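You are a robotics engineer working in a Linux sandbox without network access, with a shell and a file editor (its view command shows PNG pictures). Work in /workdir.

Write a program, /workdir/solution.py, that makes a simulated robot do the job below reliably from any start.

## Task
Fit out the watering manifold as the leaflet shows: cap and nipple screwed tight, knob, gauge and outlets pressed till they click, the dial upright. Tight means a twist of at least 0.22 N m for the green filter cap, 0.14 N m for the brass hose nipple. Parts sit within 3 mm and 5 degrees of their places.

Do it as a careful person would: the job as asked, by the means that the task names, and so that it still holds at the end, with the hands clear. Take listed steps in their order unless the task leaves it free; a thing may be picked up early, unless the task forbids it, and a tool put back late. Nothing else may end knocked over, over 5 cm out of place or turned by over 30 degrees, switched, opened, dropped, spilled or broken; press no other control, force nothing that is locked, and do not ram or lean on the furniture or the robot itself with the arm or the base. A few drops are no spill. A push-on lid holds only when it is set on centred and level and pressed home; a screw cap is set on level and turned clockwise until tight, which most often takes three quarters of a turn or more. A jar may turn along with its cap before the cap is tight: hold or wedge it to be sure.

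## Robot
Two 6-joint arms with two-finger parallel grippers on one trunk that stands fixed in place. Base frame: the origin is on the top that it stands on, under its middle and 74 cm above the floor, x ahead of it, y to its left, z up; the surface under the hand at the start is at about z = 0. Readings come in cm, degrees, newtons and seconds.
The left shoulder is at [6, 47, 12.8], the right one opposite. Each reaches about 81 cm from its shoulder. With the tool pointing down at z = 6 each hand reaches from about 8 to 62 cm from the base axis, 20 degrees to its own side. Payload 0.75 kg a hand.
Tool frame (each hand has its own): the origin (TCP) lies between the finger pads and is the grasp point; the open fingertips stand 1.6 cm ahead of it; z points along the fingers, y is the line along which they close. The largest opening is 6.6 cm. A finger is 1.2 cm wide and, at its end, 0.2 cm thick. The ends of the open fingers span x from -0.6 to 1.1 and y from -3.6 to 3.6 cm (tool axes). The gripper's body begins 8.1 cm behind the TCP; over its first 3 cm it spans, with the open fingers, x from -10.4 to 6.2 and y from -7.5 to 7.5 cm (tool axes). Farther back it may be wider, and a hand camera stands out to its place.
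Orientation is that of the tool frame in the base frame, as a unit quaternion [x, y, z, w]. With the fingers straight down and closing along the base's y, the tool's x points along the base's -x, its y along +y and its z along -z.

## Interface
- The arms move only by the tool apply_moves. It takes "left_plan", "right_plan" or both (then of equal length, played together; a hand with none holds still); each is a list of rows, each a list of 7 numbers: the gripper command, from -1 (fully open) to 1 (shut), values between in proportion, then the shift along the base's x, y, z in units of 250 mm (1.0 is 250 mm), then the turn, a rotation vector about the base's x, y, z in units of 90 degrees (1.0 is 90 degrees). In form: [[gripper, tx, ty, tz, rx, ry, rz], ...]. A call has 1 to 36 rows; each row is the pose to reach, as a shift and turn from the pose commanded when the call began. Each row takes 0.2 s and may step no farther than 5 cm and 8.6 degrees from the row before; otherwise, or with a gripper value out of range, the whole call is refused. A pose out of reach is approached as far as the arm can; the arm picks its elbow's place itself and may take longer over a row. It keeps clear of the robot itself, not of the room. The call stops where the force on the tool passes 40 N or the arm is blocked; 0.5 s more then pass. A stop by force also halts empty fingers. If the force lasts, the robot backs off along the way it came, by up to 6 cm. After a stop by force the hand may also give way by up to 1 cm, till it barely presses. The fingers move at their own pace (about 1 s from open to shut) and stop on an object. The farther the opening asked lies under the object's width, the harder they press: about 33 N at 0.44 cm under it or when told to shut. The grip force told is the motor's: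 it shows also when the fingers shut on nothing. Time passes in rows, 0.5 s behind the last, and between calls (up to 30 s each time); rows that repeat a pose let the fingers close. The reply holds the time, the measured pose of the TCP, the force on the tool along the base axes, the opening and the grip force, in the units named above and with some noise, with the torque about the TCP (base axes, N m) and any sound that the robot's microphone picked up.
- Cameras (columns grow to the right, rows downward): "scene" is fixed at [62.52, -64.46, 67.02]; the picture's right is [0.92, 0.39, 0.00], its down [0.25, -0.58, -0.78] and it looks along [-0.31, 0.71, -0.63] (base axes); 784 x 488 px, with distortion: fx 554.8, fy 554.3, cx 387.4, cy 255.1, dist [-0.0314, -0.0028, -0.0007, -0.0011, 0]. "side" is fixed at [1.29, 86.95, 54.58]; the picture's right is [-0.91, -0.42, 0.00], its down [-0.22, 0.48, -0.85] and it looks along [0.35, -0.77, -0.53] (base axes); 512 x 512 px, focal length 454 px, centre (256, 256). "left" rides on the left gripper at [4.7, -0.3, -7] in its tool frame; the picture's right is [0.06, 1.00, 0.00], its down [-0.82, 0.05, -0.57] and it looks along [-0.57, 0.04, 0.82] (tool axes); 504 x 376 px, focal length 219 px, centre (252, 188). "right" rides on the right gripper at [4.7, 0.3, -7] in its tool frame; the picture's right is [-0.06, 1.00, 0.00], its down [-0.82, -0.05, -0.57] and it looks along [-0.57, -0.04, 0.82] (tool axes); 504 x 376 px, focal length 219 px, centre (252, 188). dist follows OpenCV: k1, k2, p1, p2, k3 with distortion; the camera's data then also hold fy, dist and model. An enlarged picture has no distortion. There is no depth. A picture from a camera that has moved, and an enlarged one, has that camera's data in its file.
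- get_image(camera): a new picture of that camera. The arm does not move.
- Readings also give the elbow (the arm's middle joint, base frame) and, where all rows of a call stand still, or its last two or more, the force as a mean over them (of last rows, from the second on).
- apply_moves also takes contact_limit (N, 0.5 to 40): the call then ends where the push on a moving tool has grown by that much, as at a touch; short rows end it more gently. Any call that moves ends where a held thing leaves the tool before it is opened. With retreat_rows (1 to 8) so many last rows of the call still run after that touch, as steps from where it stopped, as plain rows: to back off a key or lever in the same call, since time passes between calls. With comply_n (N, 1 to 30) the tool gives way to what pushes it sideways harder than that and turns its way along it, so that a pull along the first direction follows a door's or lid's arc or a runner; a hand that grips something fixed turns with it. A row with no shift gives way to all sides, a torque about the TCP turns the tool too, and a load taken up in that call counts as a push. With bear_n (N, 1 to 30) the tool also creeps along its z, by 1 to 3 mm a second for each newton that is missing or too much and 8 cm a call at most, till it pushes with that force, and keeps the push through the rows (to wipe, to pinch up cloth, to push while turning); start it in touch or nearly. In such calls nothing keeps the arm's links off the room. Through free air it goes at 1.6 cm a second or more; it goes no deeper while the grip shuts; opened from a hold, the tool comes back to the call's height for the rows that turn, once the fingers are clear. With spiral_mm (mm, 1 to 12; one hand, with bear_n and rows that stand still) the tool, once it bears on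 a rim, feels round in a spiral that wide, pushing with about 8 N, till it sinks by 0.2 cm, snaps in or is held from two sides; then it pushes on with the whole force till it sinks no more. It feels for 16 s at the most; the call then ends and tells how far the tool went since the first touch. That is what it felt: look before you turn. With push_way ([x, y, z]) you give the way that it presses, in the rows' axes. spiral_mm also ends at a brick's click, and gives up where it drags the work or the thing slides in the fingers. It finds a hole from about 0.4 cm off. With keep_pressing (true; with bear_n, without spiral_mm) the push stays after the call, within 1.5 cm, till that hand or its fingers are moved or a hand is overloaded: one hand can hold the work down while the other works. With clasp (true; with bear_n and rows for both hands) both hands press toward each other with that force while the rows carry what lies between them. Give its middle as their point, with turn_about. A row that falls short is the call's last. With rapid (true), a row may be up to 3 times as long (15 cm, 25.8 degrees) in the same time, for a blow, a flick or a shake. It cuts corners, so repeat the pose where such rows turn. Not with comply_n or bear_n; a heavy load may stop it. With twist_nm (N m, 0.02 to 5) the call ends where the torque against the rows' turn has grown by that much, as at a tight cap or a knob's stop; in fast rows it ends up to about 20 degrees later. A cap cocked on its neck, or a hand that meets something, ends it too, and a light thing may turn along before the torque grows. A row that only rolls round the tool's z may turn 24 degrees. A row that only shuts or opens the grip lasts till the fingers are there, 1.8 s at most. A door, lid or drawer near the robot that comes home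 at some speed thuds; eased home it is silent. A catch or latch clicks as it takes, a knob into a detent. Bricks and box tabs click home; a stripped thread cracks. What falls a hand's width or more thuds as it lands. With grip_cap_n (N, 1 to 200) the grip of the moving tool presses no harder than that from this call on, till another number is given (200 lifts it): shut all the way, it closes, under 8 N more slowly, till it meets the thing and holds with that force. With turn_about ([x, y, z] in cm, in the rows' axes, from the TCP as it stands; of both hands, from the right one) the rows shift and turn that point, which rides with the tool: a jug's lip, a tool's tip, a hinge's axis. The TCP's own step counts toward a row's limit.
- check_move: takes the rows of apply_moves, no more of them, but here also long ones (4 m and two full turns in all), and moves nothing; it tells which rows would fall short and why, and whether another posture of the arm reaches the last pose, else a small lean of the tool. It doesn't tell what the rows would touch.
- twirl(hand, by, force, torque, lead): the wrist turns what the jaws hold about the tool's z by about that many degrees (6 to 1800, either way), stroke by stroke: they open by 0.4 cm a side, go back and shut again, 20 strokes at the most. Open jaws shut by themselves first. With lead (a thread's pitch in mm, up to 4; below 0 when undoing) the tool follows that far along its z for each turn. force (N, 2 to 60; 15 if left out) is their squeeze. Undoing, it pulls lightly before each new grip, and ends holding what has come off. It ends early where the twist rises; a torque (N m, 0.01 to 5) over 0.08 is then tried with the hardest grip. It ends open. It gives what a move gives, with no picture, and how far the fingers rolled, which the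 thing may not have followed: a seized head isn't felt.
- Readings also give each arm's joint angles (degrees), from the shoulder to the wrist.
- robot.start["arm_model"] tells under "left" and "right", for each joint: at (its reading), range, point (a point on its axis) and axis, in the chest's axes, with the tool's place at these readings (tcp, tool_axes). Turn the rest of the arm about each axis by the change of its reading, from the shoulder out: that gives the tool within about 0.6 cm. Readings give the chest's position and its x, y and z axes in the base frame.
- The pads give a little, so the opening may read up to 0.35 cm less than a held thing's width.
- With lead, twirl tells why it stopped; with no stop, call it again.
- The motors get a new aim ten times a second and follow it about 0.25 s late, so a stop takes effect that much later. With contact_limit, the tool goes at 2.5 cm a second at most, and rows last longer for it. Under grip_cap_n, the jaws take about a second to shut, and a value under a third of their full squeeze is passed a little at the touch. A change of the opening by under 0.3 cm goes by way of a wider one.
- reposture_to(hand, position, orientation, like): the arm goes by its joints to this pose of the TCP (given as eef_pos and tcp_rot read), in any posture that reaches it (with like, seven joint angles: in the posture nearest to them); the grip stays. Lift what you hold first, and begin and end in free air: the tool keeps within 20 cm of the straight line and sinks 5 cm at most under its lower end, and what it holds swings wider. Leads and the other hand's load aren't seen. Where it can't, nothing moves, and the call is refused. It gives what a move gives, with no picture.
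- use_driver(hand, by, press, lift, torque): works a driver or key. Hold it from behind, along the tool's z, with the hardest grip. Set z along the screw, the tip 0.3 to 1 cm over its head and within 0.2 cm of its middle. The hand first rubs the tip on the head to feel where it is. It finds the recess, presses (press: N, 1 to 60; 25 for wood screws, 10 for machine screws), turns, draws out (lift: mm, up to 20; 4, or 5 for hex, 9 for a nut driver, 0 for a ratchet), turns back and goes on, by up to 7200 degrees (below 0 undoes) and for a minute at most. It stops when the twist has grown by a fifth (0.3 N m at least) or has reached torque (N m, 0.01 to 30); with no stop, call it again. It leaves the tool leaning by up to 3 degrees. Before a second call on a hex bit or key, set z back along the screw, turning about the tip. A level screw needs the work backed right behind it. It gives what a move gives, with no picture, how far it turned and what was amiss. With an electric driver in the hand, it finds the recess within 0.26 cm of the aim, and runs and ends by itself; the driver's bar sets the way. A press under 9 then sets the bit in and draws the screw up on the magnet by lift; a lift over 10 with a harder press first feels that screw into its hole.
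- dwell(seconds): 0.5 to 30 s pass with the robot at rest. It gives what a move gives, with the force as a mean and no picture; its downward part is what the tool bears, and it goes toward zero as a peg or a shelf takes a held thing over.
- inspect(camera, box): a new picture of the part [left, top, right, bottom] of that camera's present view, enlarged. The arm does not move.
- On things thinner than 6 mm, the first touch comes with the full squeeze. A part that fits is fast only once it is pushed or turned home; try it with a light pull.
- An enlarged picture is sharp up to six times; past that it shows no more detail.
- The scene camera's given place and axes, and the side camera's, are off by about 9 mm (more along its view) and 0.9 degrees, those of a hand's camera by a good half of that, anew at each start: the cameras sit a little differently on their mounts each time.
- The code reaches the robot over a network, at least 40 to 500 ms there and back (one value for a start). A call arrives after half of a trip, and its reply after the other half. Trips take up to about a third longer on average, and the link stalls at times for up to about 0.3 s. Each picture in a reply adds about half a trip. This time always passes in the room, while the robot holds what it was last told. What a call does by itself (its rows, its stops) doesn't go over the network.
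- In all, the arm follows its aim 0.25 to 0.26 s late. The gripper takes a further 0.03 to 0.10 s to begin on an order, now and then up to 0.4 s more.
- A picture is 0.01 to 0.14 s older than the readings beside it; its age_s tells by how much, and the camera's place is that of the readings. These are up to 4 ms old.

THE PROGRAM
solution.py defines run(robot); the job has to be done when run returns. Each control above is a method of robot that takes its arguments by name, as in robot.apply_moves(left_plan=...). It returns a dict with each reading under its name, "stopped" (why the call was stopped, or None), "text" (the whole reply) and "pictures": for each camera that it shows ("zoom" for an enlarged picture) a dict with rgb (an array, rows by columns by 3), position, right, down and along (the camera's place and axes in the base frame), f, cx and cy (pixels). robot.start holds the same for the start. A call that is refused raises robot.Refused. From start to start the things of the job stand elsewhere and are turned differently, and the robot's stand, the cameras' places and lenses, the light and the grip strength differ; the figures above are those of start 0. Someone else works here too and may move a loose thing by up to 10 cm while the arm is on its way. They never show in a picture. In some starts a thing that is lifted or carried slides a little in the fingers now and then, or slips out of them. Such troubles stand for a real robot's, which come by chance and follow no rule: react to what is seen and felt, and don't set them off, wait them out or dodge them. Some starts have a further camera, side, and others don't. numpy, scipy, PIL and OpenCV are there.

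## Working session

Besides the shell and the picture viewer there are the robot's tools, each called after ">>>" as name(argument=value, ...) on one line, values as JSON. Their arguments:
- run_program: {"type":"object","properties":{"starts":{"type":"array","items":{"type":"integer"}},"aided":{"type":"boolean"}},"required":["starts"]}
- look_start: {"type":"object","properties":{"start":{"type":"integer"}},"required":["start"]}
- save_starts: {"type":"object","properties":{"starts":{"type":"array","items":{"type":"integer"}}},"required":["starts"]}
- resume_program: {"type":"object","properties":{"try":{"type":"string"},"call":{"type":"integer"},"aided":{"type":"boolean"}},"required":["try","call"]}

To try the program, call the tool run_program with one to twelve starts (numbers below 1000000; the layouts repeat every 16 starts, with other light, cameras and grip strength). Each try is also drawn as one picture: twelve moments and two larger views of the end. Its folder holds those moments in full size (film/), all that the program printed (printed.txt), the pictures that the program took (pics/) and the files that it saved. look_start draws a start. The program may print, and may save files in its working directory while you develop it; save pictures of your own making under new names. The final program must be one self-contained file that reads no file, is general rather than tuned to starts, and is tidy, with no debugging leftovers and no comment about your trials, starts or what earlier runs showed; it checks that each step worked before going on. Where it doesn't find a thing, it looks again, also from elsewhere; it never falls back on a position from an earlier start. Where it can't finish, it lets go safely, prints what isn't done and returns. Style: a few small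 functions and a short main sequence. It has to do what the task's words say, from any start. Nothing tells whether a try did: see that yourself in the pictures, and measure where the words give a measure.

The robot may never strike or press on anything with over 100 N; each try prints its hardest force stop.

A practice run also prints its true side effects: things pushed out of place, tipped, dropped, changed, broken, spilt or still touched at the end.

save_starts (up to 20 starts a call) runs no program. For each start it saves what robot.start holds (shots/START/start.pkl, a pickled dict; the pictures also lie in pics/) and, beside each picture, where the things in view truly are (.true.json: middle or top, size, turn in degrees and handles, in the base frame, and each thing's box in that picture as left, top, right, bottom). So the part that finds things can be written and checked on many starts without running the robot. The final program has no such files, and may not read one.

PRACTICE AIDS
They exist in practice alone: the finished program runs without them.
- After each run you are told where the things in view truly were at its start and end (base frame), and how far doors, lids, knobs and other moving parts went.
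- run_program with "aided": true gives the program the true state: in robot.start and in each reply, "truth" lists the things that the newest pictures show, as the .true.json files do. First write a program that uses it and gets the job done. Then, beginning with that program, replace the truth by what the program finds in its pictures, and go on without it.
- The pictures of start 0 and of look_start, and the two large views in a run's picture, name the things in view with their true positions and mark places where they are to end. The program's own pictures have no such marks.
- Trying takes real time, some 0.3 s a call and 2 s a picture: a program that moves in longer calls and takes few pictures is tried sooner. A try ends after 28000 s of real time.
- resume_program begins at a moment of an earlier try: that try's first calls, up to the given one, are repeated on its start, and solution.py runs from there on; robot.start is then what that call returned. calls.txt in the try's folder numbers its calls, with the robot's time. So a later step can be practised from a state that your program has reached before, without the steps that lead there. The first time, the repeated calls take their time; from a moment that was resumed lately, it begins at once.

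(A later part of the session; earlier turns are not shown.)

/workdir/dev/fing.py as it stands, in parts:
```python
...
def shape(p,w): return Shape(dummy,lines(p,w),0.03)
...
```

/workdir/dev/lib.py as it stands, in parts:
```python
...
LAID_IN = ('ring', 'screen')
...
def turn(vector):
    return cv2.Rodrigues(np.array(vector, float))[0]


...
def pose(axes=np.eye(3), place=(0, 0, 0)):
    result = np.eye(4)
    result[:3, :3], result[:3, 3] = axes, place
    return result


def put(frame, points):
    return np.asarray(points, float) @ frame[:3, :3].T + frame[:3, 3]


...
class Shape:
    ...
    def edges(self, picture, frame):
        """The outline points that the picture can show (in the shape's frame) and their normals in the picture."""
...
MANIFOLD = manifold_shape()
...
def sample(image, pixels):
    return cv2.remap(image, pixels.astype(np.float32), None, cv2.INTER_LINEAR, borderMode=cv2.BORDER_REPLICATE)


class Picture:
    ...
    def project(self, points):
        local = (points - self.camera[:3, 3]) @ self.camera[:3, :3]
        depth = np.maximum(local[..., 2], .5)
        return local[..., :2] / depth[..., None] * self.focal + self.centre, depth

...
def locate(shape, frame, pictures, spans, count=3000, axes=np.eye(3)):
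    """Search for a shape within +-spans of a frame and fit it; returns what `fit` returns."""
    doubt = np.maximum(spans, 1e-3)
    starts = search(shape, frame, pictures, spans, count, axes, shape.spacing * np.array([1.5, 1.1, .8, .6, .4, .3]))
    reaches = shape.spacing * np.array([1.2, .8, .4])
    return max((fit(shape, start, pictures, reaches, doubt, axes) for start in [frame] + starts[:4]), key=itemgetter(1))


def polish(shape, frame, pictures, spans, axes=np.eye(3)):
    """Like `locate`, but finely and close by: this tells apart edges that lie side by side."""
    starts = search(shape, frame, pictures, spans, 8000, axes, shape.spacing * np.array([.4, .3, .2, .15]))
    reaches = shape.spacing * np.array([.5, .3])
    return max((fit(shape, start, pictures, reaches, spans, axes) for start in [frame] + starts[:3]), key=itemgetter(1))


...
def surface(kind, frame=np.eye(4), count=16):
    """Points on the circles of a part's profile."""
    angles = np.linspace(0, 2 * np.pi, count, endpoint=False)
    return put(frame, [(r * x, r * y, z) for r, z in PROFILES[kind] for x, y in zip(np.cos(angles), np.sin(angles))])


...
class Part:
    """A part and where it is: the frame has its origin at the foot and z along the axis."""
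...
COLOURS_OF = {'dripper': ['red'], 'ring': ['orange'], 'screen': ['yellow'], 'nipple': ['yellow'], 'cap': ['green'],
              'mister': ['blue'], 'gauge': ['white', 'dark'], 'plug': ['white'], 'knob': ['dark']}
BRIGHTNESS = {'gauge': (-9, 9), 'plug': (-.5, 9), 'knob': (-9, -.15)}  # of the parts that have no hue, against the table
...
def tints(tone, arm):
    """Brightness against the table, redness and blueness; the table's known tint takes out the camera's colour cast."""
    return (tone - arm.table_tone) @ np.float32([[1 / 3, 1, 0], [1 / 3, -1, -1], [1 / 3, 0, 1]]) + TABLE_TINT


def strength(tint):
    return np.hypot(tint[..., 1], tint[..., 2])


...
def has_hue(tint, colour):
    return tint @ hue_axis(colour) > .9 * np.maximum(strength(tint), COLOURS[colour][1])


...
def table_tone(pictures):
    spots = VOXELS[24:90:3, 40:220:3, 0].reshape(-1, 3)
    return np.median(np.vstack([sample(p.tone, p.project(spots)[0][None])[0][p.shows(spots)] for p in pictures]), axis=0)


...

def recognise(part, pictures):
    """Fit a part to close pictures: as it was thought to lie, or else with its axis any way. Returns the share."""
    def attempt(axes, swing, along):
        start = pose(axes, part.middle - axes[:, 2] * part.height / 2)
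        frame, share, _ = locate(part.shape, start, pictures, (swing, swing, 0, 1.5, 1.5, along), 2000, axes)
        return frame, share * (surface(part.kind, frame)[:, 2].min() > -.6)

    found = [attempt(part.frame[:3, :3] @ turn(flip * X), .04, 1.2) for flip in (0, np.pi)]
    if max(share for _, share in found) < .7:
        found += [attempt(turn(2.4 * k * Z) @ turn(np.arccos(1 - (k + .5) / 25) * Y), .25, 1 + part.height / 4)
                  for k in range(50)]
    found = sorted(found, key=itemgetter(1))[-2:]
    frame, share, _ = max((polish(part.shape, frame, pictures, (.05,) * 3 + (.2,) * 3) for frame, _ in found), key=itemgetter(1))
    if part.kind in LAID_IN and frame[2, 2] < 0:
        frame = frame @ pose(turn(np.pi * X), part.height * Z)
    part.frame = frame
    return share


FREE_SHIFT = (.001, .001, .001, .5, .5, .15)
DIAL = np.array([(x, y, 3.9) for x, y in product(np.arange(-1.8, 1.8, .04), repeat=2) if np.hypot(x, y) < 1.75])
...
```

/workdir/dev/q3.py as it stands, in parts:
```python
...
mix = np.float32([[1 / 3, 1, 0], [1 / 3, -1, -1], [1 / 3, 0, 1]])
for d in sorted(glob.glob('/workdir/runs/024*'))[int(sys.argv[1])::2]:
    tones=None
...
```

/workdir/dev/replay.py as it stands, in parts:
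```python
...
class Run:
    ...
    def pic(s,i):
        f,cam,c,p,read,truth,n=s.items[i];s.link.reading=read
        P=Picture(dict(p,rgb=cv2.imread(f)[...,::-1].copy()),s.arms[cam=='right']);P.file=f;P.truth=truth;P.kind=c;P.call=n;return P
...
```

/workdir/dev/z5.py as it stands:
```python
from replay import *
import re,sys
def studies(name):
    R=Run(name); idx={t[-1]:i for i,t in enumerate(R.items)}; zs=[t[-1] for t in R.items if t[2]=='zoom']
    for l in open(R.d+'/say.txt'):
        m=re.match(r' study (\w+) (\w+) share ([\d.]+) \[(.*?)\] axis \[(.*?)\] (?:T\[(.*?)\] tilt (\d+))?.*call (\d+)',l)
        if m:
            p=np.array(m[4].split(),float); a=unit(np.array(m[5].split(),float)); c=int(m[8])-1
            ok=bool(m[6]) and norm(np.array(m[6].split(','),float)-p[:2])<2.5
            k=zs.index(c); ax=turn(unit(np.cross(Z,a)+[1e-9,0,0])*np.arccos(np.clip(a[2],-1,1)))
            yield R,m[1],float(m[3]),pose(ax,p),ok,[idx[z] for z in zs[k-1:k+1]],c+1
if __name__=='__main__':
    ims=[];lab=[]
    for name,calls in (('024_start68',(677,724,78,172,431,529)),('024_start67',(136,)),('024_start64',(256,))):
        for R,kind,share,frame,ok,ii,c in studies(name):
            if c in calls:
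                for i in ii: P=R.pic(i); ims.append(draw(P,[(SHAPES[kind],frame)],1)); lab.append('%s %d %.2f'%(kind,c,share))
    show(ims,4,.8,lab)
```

```bash
cd /workdir/dev; python3 - <<'E'
p='src/h_survey.py'; s=open(p).read()
a=s.index("def recognise"); b=s.index("FREE_SHIFT = ")
s=s[:a]+'''def likeness(part, frame, picture):
    """From 0 to 1, how well a picture shows a part at about this frame, in outline and in colour."""
    frame, share, _ = locate(part.shape, frame, [picture], (.02, .02, .02, .7, .7, .2), 1000)
    if share == 0:
        return 0
    points, normals = part.shape.edges(picture, frame)
    both_sides = picture.project(put(frame, points))[0] + np.multiply.outer([-4, 4], normals)
    tint = tints(sample(picture.tone, both_sides), picture.arm)
    if part.kind in BRIGHTNESS:
        low, high = BRIGHTNESS[part.kind]
        coloured = (strength(tint) < .1) & (low < tint[..., 0]) & (tint[..., 0] < high)
    else:
        coloured = has_hue(tint, COLOURS_OF[part.kind][0])
    return share * min(coloured.any(0).mean() / .85, 1)


def recognise(part, pictures):
    """Fit a part to close pictures: as it was thought to lie, or else with its axis any way. Returns likeness and frame."""
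    def attempt(axes, swing, along):
        start = pose(axes, part.middle - axes[:, 2] * part.height / 2)
        frame, share, _ = locate(part.shape, start, pictures, (swing, swing, 0, 1.5, 1.5, along), 2000, axes)
        return share * (surface(part.kind, frame)[:, 2].min() > -.8), frame

    def judged(attempts, count):
        frames = [polish(part.shape, frame, pictures, (.05,) * 3 + (.2,) * 3)[:2]
                  for _, frame in sorted(attempts, key=itemgetter(0))[-count:]]
        return [(np.mean([likeness(part, frame, picture) for picture in pictures]), share, frame) for frame, share in frames]

    found = judged([attempt(part.frame[:3, :3] @ turn(flip * X), .04, 1.2) for flip in (0, np.pi)], 2)
    if max(found, key=itemgetter(0))[0] < .68:
        ways = [turn(2.4 * k * Z) @ turn(np.arccos(1 - (k + .5) / 25) * Y) for k in range(50)]
        found += judged([attempt(axes, .25, 1 + part.height / 4) for axes in ways], 3)
    say('   likeness', ' '.join('%.2f/%.2f/%.0f' % (a, b, np.degrees(np.arccos(f[2, 2]))) for a, b, f in found))  #dev
    score, _, frame = max(found, key=lambda each: each[0] + each[1])
    if part.kind in LAID_IN and frame[2, 2] < 0:
        frame = frame @ pose(turn(np.pi * X), part.height * Z)
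    return score, frame


'''+s[b:]
open(p,'w').write(s)
E
./build.sh; cat > q7.py <<'E'
from z5 import *
import lib,sys
rnd=np.random.default_rng(1)
def say(*a): print(*a,end=' ')
src=open('/workdir/dev/src/h_survey.py').read(); a=src.index('def likeness'); b=src.index('FREE_SHIFT = '); exec(src[a:b])
for d in sorted(glob.glob('/workdir/runs/024*'))[int(sys.argv[1])::2]:
    first=True;seen=Counter()
    for R,kind,share,frame,ok,ii,c in studies(d):
        if first:
            W=[R.pic(i) for i,t in enumerate(R.items) if t[2]!='zoom' and 33<t[-1]<90];first=False
            for a in R.arms: a.table_tone=table_tone([p for p in W if p.arm is a])
        lying=frame[2,2]<.9
        seen[kind,ok]+=1
        if seen[kind,ok]>(2 if ok and not lying else 3) or (ok and not lying and share>.7 and rnd.random()<.7): continue
        P=[R.pic(i) for i in ii]
        for p in P: p.blockers=[(MANIFOLD,R.cal.manifold)]
        part=Part(kind,frame); mid=part.middle
        if d[-2:]=='68' and c==172: mid=np.array([60.56,26.02,2.83])
        part.frame=pose(place=mid-part.height/2*Z+rnd.normal(size=3)*.3)
        t0=time.time(); print(d[-2:],c,kind,'TRUE' if ok else 'false','%.2f tilt %.0f'%(share,np.degrees(np.arccos(frame[2,2]))),end=' ')
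        s,f=recognise(part,P)
        print('=> %.2f tilt %.0f'%(s,np.degrees(np.arccos(f[2,2]))),(f-frame)[:3,3],'%.0fs'%(time.time()-t0),flush=True)
E
(python3 q7.py 0 > ../tmp/q7_0.txt & python3 q7.py 1 > ../tmp/q7_1.txt; wait); cat ../tmp/q7_?.txt | sort -k4,4 -k3,3 | sed 's/   likeness//'
```

```text
1637 ../solution.py
65 183 cap TRUE 0.61 tilt 1  0.56/0.46/177 0.79/0.60/1 => 0.79 tilt 1 [ 0.02 -0.03  0.  ] 4s
66 143 cap TRUE 0.59 tilt 1  0.59/0.45/177 0.80/0.61/1 => 0.80 tilt 1 [-0.   -0.01  0.  ] 4s
67 136 cap TRUE 0.55 tilt 1  0.46/0.42/176 0.79/0.55/0 => 0.79 tilt 0 [0. 0. 0.] 4s
67 180 cap TRUE 0.58 tilt 1  0.57/0.44/178 0.81/0.56/0 => 0.81 tilt 0 [-0.11  0.1   0.04] 4s
68 248 cap TRUE 0.67 tilt 1  0.59/0.51/178 0.79/0.68/1 => 0.79 tilt 1 [-0. -0. -0.] 3s
69 138 cap TRUE 0.68 tilt 26  0.32/0.25/8 0.27/0.27/172 0.78/0.69/26 0.78/0.67/26 0.78/0.70/26 => 0.78 tilt 26 [0.02 0.01 0.01] 38s
69 155 cap TRUE 0.67 tilt 1  0.52/0.49/179 0.80/0.66/1 => 0.80 tilt 1 [-0.01 -0.02 -0.  ] 4s
71 140 cap TRUE 0.64 tilt 1  0.52/0.50/179 0.79/0.63/1 => 0.79 tilt 1 [-0.  0. -0.] 3s
74 133 cap TRUE 0.60 tilt 1  0.57/0.46/179 0.80/0.60/1 => 0.80 tilt 1 [-0.02 -0.18  0.15] 3s
75 140 cap TRUE 0.63 tilt 1  0.55/0.47/177 0.81/0.62/0 => 0.81 tilt 0 [-0.   -0.01 -0.02] 3s
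77 213 cap TRUE 0.65 tilt 89  0.28/0.33/9 0.29/0.32/178 0.84/0.66/89 0.85/0.66/89 0.85/0.67/89 => 0.85 tilt 89 [-0.  0. -0.] 37s
77 231 cap TRUE 0.56 tilt 1  0.53/0.37/177 0.77/0.56/1 => 0.77 tilt 1 [-0.   -0.01 -0.  ] 4s
64 457 dripper TRUE 0.68 tilt 1  0.65/0.52/176 0.88/0.68/1 => 0.88 tilt 1 [-0. -0. -0.] 4s
65 560 dripper TRUE 0.78 tilt 0  0.57/0.50/175 0.87/0.79/0 => 0.87 tilt 0 [ 0.   -0.01 -0.01] 4s
66 457 dripper TRUE 0.73 tilt 1  0.61/0.48/176 0.88/0.74/0 => 0.88 tilt 0 [-0.   -0.04  0.03] 4s
67 492 dripper TRUE 0.90 tilt 0  0.63/0.54/176 0.90/0.90/0 => 0.90 tilt 0 [-0. -0. -0.] 4s
68 803 dripper TRUE 0.69 tilt 0  0.64/0.56/178 0.87/0.69/0 => 0.87 tilt 0 [-0. -0.  0.] 3s
69 465 dripper TRUE 0.70 tilt 1  0.62/0.52/174 0.92/0.70/1 => 0.92 tilt 1 [-0.06  0.01 -0.07] 2s
69 516 dripper TRUE 0.71 tilt 1  0.62/0.49/177 0.89/0.66/1 => 0.89 tilt 1 [ 0.01 -0.02  0.06] 3s
70 413 dripper TRUE 0.69 tilt 1  0.65/0.56/177 0.89/0.68/1 => 0.89 tilt 1 [ 0.01 -0.01  0.01] 4s
70 442 dripper TRUE 0.84 tilt 1  0.65/0.62/178 0.87/0.83/0 => 0.87 tilt 0 [-0.01 -0.02 -0.01] 4s
72 381 dripper TRUE 0.89 tilt 1  0.67/0.66/177 0.89/0.88/1 => 0.89 tilt 1 [ 0.07 -0.01  0.  ] 2s
74 497 dripper TRUE 0.86 tilt 1  0.65/0.66/176 0.89/0.87/1 => 0.89 tilt 1 [-0.03  0.02  0.01] 4s
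75 443 dripper TRUE 0.86 tilt 0  0.62/0.60/178 0.88/0.85/0 => 0.88 tilt 0 [ 0.   -0.02 -0.  ] 4s
75 471 dripper TRUE 0.68 tilt 89  0.37/0.36/3 0.33/0.36/171 0.86/0.68/90 0.87/0.68/89 0.86/0.67/89 => 0.87 tilt 89 [0. 0. 0.] 37s
77 556 dripper TRUE 0.76 tilt 1  0.63/0.55/178 0.86/0.75/0 => 0.86 tilt 0 [-0.02 -0.02 -0.01] 3s
77 582 dripper TRUE 0.79 tilt 1  0.62/0.61/179 0.86/0.78/1 => 0.86 tilt 1 [ 0.01 -0.06 -0.01] 3s
67 376 gauge TRUE 0.84 tilt 1  0.59/0.37/179 0.90/0.84/1 => 0.90 tilt 1 [-0.   -0.01  0.01] 4s
68 633 gauge TRUE 0.68 tilt 1  0.56/0.36/177 0.85/0.69/1 => 0.85 tilt 1 [-0.01  0.01  0.  ] 3s
72 300 gauge TRUE 0.92 tilt 1  0.44/0.34/174 0.91/0.94/1 => 0.91 tilt 1 [-0.03  0.    0.01] 4s
75 358 gauge TRUE 0.83 tilt 1  0.60/0.58/179 0.88/0.80/1 => 0.88 tilt 1 [ 0.01 -0.04 -0.02] 4s
64 256 knob TRUE 0.58 tilt 1  0.40/0.31/179 0.75/0.58/2 => 0.75 tilt 2 [-0.09 -0.03 -0.  ] 4s
64 300 knob TRUE 0.70 tilt 1  0.40/0.37/178 0.71/0.66/1 => 0.71 tilt 1 [0.03 0.02 0.02] 4s
65 427 knob TRUE 0.63 tilt 2  0.43/0.38/177 0.71/0.62/2 => 0.71 tilt 2 [-0.    0.01  0.  ] 4s
66 321 knob TRUE 0.67 tilt 1  0.41/0.40/179 0.72/0.66/1 => 0.72 tilt 1 [0.   0.   0.01] 4s
67 329 knob TRUE 0.71 tilt 2  0.30/0.30/177 0.79/0.71/2 => 0.79 tilt 2 [-0.01  0.   -0.  ] 4s
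68 594 knob TRUE 0.66 tilt 2  0.43/0.40/178 0.71/0.68/2 => 0.71 tilt 2 [-0.06 -0.01  0.  ] 3s
69 335 knob TRUE 0.69 tilt 0  0.37/0.36/179 0.68/0.67/1 => 0.68 tilt 1 [ 0.01 -0.   -0.02] 3s
70 268 knob TRUE 0.70 tilt 2  0.44/0.44/180 0.75/0.69/2 => 0.75 tilt 2 [-0.    0.02 -0.  ] 4s
71 282 knob TRUE 0.67 tilt 2  0.43/0.41/179 0.72/0.68/2 => 0.72 tilt 2 [-0.01  0.   -0.01] 3s
74 378 knob TRUE 0.60 tilt 1  0.38/0.38/178 0.75/0.60/1 => 0.75 tilt 1 [ 0.02 -0.01  0.02] 4s
75 320 knob TRUE 0.64 tilt 1  0.46/0.42/180 0.70/0.63/1 => 0.70 tilt 1 [-0.   -0.   -0.01] 3s
64 515 mister TRUE 0.80 tilt 1  0.59/0.59/180 0.81/0.80/0 => 0.81 tilt 0 [ 0. -0. -0.] 4s
65 612 mister TRUE 0.83 tilt 0  0.55/0.57/180 0.80/0.82/0 => 0.80 tilt 0 [-0.02 -0.   -0.  ] 4s
66 548 mister TRUE 0.87 tilt 0  0.59/0.63/179 0.79/0.86/0 => 0.79 tilt 0 [-0. -0. -0.] 4s
67 585 mister TRUE 0.85 tilt 0  0.60/0.55/180 0.80/0.86/0 => 0.80 tilt 0 [-0.  0.  0.] 4s
69 581 mister TRUE 0.64 tilt 1  0.57/0.53/179 0.78/0.64/0 => 0.78 tilt 0 [-0.  0.  0.] 3s
69 608 mister TRUE 0.67 tilt 0  0.60/0.54/180 0.81/0.64/0 => 0.81 tilt 0 [0.01 0.05 0.01] 3s
70 500 mister TRUE 0.71 tilt 1  0.61/0.56/180 0.82/0.71/0 => 0.82 tilt 0 [-0.03  0.01  0.02] 4s
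74 582 mister TRUE 0.69 tilt 1  0.55/0.52/179 0.80/0.68/1 => 0.80 tilt 1 [-0.   -0.   -0.01] 4s
74 611 mister TRUE 0.74 tilt 1  0.57/0.52/179 0.84/0.74/1 => 0.84 tilt 1 [ 0. -0.  0.] 4s
77 675 mister TRUE 0.74 tilt 0  0.63/0.54/180 0.72/0.72/0 => 0.72 tilt 0 [-0.  0.  0.] 3s
64 193 nipple TRUE 0.76 tilt 1  0.35/0.40/176 0.80/0.76/0 => 0.80 tilt 0 [ 0. -0. -0.] 4s
65 290 nipple TRUE 0.57 tilt 1  0.65/0.53/178 0.79/0.58/1 => 0.79 tilt 1 [ 0.05 -0.04  0.39] 4s
66 203 nipple TRUE 0.74 tilt 59  0.45/0.50/7 0.38/0.47/173 0.80/0.71/60 0.79/0.73/59 0.80/0.73/59 => 0.80 tilt 59 [ 0.   -0.01  0.01] 38s
66 222 nipple TRUE 0.70 tilt 1  0.58/0.51/179 0.78/0.71/0 => 0.78 tilt 0 [-0.    0.    0.01] 4s
67 241 nipple TRUE 0.68 tilt 1  0.31/0.35/176 0.80/0.65/0 => 0.80 tilt 0 [-0.04 -0.02 -0.02] 4s
67 262 nipple TRUE 0.64 tilt 1  0.54/0.43/178 0.78/0.62/1 => 0.78 tilt 1 [ 0.01 -0.   -0.01] 4s
68 315 nipple TRUE 0.58 tilt 1  0.52/0.41/179 0.77/0.58/0 => 0.77 tilt 0 [-0.02 -0.01  0.02] 3s
68 359 nipple TRUE 0.59 tilt 0  0.42/0.41/175 0.77/0.59/0 => 0.77 tilt 0 [-0.   -0.   -0.01] 3s
69 250 nipple TRUE 0.77 tilt 1  0.36/0.39/178 0.78/0.78/0 => 0.78 tilt 0 [-0.    0.01  0.01] 3s
70 186 nipple TRUE 0.61 tilt 1  0.55/0.41/177 0.78/0.60/0 => 0.78 tilt 0 [ 0.03  0.04 -0.  ] 4s
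71 198 nipple TRUE 0.62 tilt 1  0.39/0.43/174 0.77/0.65/1 => 0.77 tilt 1 [ 0.03  0.01 -0.01] 3s
71 216 nipple TRUE 0.68 tilt 1  0.54/0.48/178 0.79/0.67/1 => 0.79 tilt 1 [0.   0.01 0.01] 3s
72 203 nipple TRUE 0.77 tilt 0  0.27/0.39/179 0.80/0.77/0 => 0.80 tilt 0 [ 0. -0.  0.] 3s
74 200 nipple TRUE 0.72 tilt 107  0.43/0.47/174 0.36/0.43/1 0.79/0.71/107 0.78/0.72/106 0.80/0.71/107 => 0.80 tilt 107 [-0.    0.01 -0.01] 30s
74 221 nipple TRUE 0.71 tilt 108  0.48/0.44/4 0.50/0.52/172 0.77/0.69/107 0.76/0.70/107 0.76/0.70/108 => 0.76 tilt 107 [ 0.   -0.    0.01] 31s
74 240 nipple TRUE 0.71 tilt 107  0.46/0.48/176 0.46/0.52/7 0.80/0.72/108 0.80/0.70/107 0.78/0.70/107 => 0.80 tilt 108 [-0.01  0.01  0.02] 24s
75 200 nipple TRUE 0.59 tilt 1  0.53/0.39/177 0.75/0.59/0 => 0.75 tilt 0 [ 0.01 -0.    0.  ] 3s
75 247 nipple TRUE 0.56 tilt 1  0.29/0.33/179 0.74/0.58/1 => 0.74 tilt 1 [ 0.01 -0.01 -0.03] 3s
77 352 nipple TRUE 0.67 tilt 1  0.51/0.45/179 0.79/0.65/0 => 0.79 tilt 0 [-0.   -0.01 -0.  ] 4s
66 431 plug TRUE 0.95 tilt 0  0.56/0.60/180 0.94/0.96/0 => 0.94 tilt 0 [ 0. -0.  0.] 3s
67 409 plug TRUE 0.93 tilt 0  0.62/0.63/180 0.90/0.93/0 => 0.90 tilt 0 [ 0.01  0.   -0.  ] 3s
72 356 plug TRUE 0.93 tilt 0  0.57/0.60/180 0.95/0.93/0 => 0.95 tilt 0 [ 0.01 -0.    0.  ] 2s
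74 442 plug TRUE 0.70 tilt 2  0.57/0.48/175 0.91/0.73/1 => 0.91 tilt 1 [ 0.04 -0.02 -0.01] 3s
74 471 plug TRUE 0.93 tilt 1  0.55/0.60/180 0.93/0.93/0 => 0.93 tilt 0 [-0. -0. -0.] 3s
75 388 plug TRUE 0.77 tilt 1  0.54/0.52/179 0.95/0.82/2 => 0.95 tilt 2 [ 0.    0.01 -0.  ] 3s
77 503 plug TRUE 0.70 tilt 3  0.59/0.54/179 0.93/0.71/2 => 0.93 tilt 2 [-0.    0.04 -0.01] 3s
67 78 ring TRUE 0.68 tilt 1  0.81/0.68/180 0.89/0.69/0 => 0.89 tilt 0 [-0.02  0.01  0.01] 5s
68 146 ring TRUE 0.68 tilt 2  0.84/0.66/1 0.78/0.66/180 => 0.84 tilt 1 [-0.04 -0.01  0.01] 3s
68 78 ring TRUE 0.57 tilt 3  0.84/0.57/177 0.85/0.56/2 => 0.85 tilt 2 [0.   0.05 0.05] 5s
69 78 ring TRUE 0.86 tilt 1  0.78/0.78/179 0.87/0.86/0 => 0.87 tilt 0 [-0. -0. -0.] 5s
77 141 ring TRUE 0.78 tilt 2  0.77/0.70/178 0.87/0.78/2 => 0.87 tilt 2 [ 0.01  0.   -0.01] 4s
64 108 screen TRUE 0.82 tilt 1  0.97/0.80/179 0.96/0.82/1 => 0.96 tilt 1 [0. 0. 0.] 4s
66 108 screen TRUE 0.94 tilt 1  0.96/0.95/0 0.97/0.94/180 => 0.96 tilt 0 [ 0.01  0.   -0.  ] 4s
67 105 screen TRUE 0.83 tilt 0  0.95/0.77/0 0.96/0.84/179 => 0.96 tilt 1 [0.04 0.02 0.02] 4s
68 216 screen TRUE 0.70 tilt 1  0.94/0.64/178 0.93/0.70/1 => 0.93 tilt 1 [-0.01  0.01 -0.01] 3s
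74 107 screen TRUE 0.70 tilt 0  0.98/0.70/179 0.98/0.69/0 => 0.98 tilt 1 [ 0.04  0.   -0.  ] 3s
75 114 screen TRUE 0.95 tilt 0  0.96/0.95/0 0.96/0.96/180 => 0.96 tilt 0 [-0.   -0.   -0.01] 3s
77 195 cap false 0.77 tilt 90  0.48/0.36/6 0.40/0.35/176 0.90/0.76/90 0.90/0.75/90 0.90/0.76/90 => 0.90 tilt 90 [-0.   -0.   -0.02] 33s
68 480 nipple false 0.33 tilt 95  0.13/0.27/2 0.12/0.28/175 0.10/0.33/98 0.17/0.35/90 0.12/0.42/135 => 0.12 tilt 135 [ 2.44 -0.91  1.33] 30s
68 486 nipple false 0.32 tilt 70  0.16/0.25/9 0.15/0.24/170 0.22/0.31/20 0.18/0.35/140 0.21/0.33/22 => 0.21 tilt 22 [-1.26  2.17 -0.56] 29s
68 529 nipple false 0.60 tilt 171  0.00/0.50/4 0.33/0.49/174 0.07/0.63/49 0.35/0.61/109 0.35/0.54/137 => 0.35 tilt 109 [ 1.4   0.47 -1.68] 20s
69 206 nipple false 0.39 tilt 1  0.20/0.20/176 0.40/0.38/0 0.40/0.39/0 0.39/0.39/1 0.40/0.39/0 => 0.40 tilt 0 [-0.02 -0.    0.05] 25s
68 677 plug false 0.61 tilt 39  0.20/0.37/9 0.70/0.44/177 => 0.70 tilt 177 [ 1.58 -0.54  0.58] 2s
68 683 plug false 0.72 tilt 168  0.22/0.51/3 0.00/0.64/175 0.16/0.58/164 0.27/0.56/77 0.03/0.63/7 => 0.27 tilt 77 [-0.09 -1.13 -0.77] 18s
68 689 plug false 0.63 tilt 91  0.34/0.53/175 0.31/0.62/0 0.01/0.66/65 0.19/0.66/98 0.33/0.70/142 => 0.33 tilt 142 [-0.29 -2.1   1.76] 18s
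65 87 ring false 0.16 tilt 83  0.00/0.21/10 0.00/0.21/175 0.00/0.38/136 0.00/0.42/139 0.00/0.42/44 => 0.00 tilt 41 [1.02 0.12 1.59] 40s
68 83 ring false 0.31 tilt 90  0.18/0.26/175 0.18/0.29/6 0.16/0.31/38 0.13/0.30/90 0.10/0.31/88 => 0.18 tilt 6 [-0.56 -2.04 -1.79] 45s
68 87 ring false 0.51 tilt 48  0.17/0.28/176 0.18/0.30/4 0.24/0.49/132 0.13/0.49/101 0.25/0.50/48 => 0.25 tilt 48 [-0.03 -0.3  -0.67] 33s
68 92 ring false 0.32 tilt 83  0.13/0.14/175 0.14/0.14/3 0.31/0.36/46 0.36/0.38/83 0.36/0.39/83 => 0.36 tilt 83 [-1.19 -0.43  0.45] 32s
77 79 ring false 0.45 tilt 1  0.42/0.39/180 0.45/0.45/1 0.46/0.44/1 0.45/0.44/1 0.45/0.46/0 => 0.45 tilt 0 [ 0.01  0.   -0.01] 40s
77 83 ring false 0.33 tilt 69  0.09/0.19/176 0.08/0.20/4 0.28/0.34/40 0.35/0.36/103 0.35/0.34/111 => 0.35 tilt 77 [ 1.53 -0.3  -0.79] 37s
77 87 ring false 0.34 tilt 41  0.12/0.18/178 0.15/0.19/6 0.17/0.24/45 0.20/0.25/127 0.38/0.36/40 => 0.38 tilt 40 [0.01 1.67 0.56] 37s
68 172 screen false 0.53 tilt 89  0.95/0.72/179 0.94/0.73/1 => 0.94 tilt 1 [-4.59  0.25 -1.71] 3s
```

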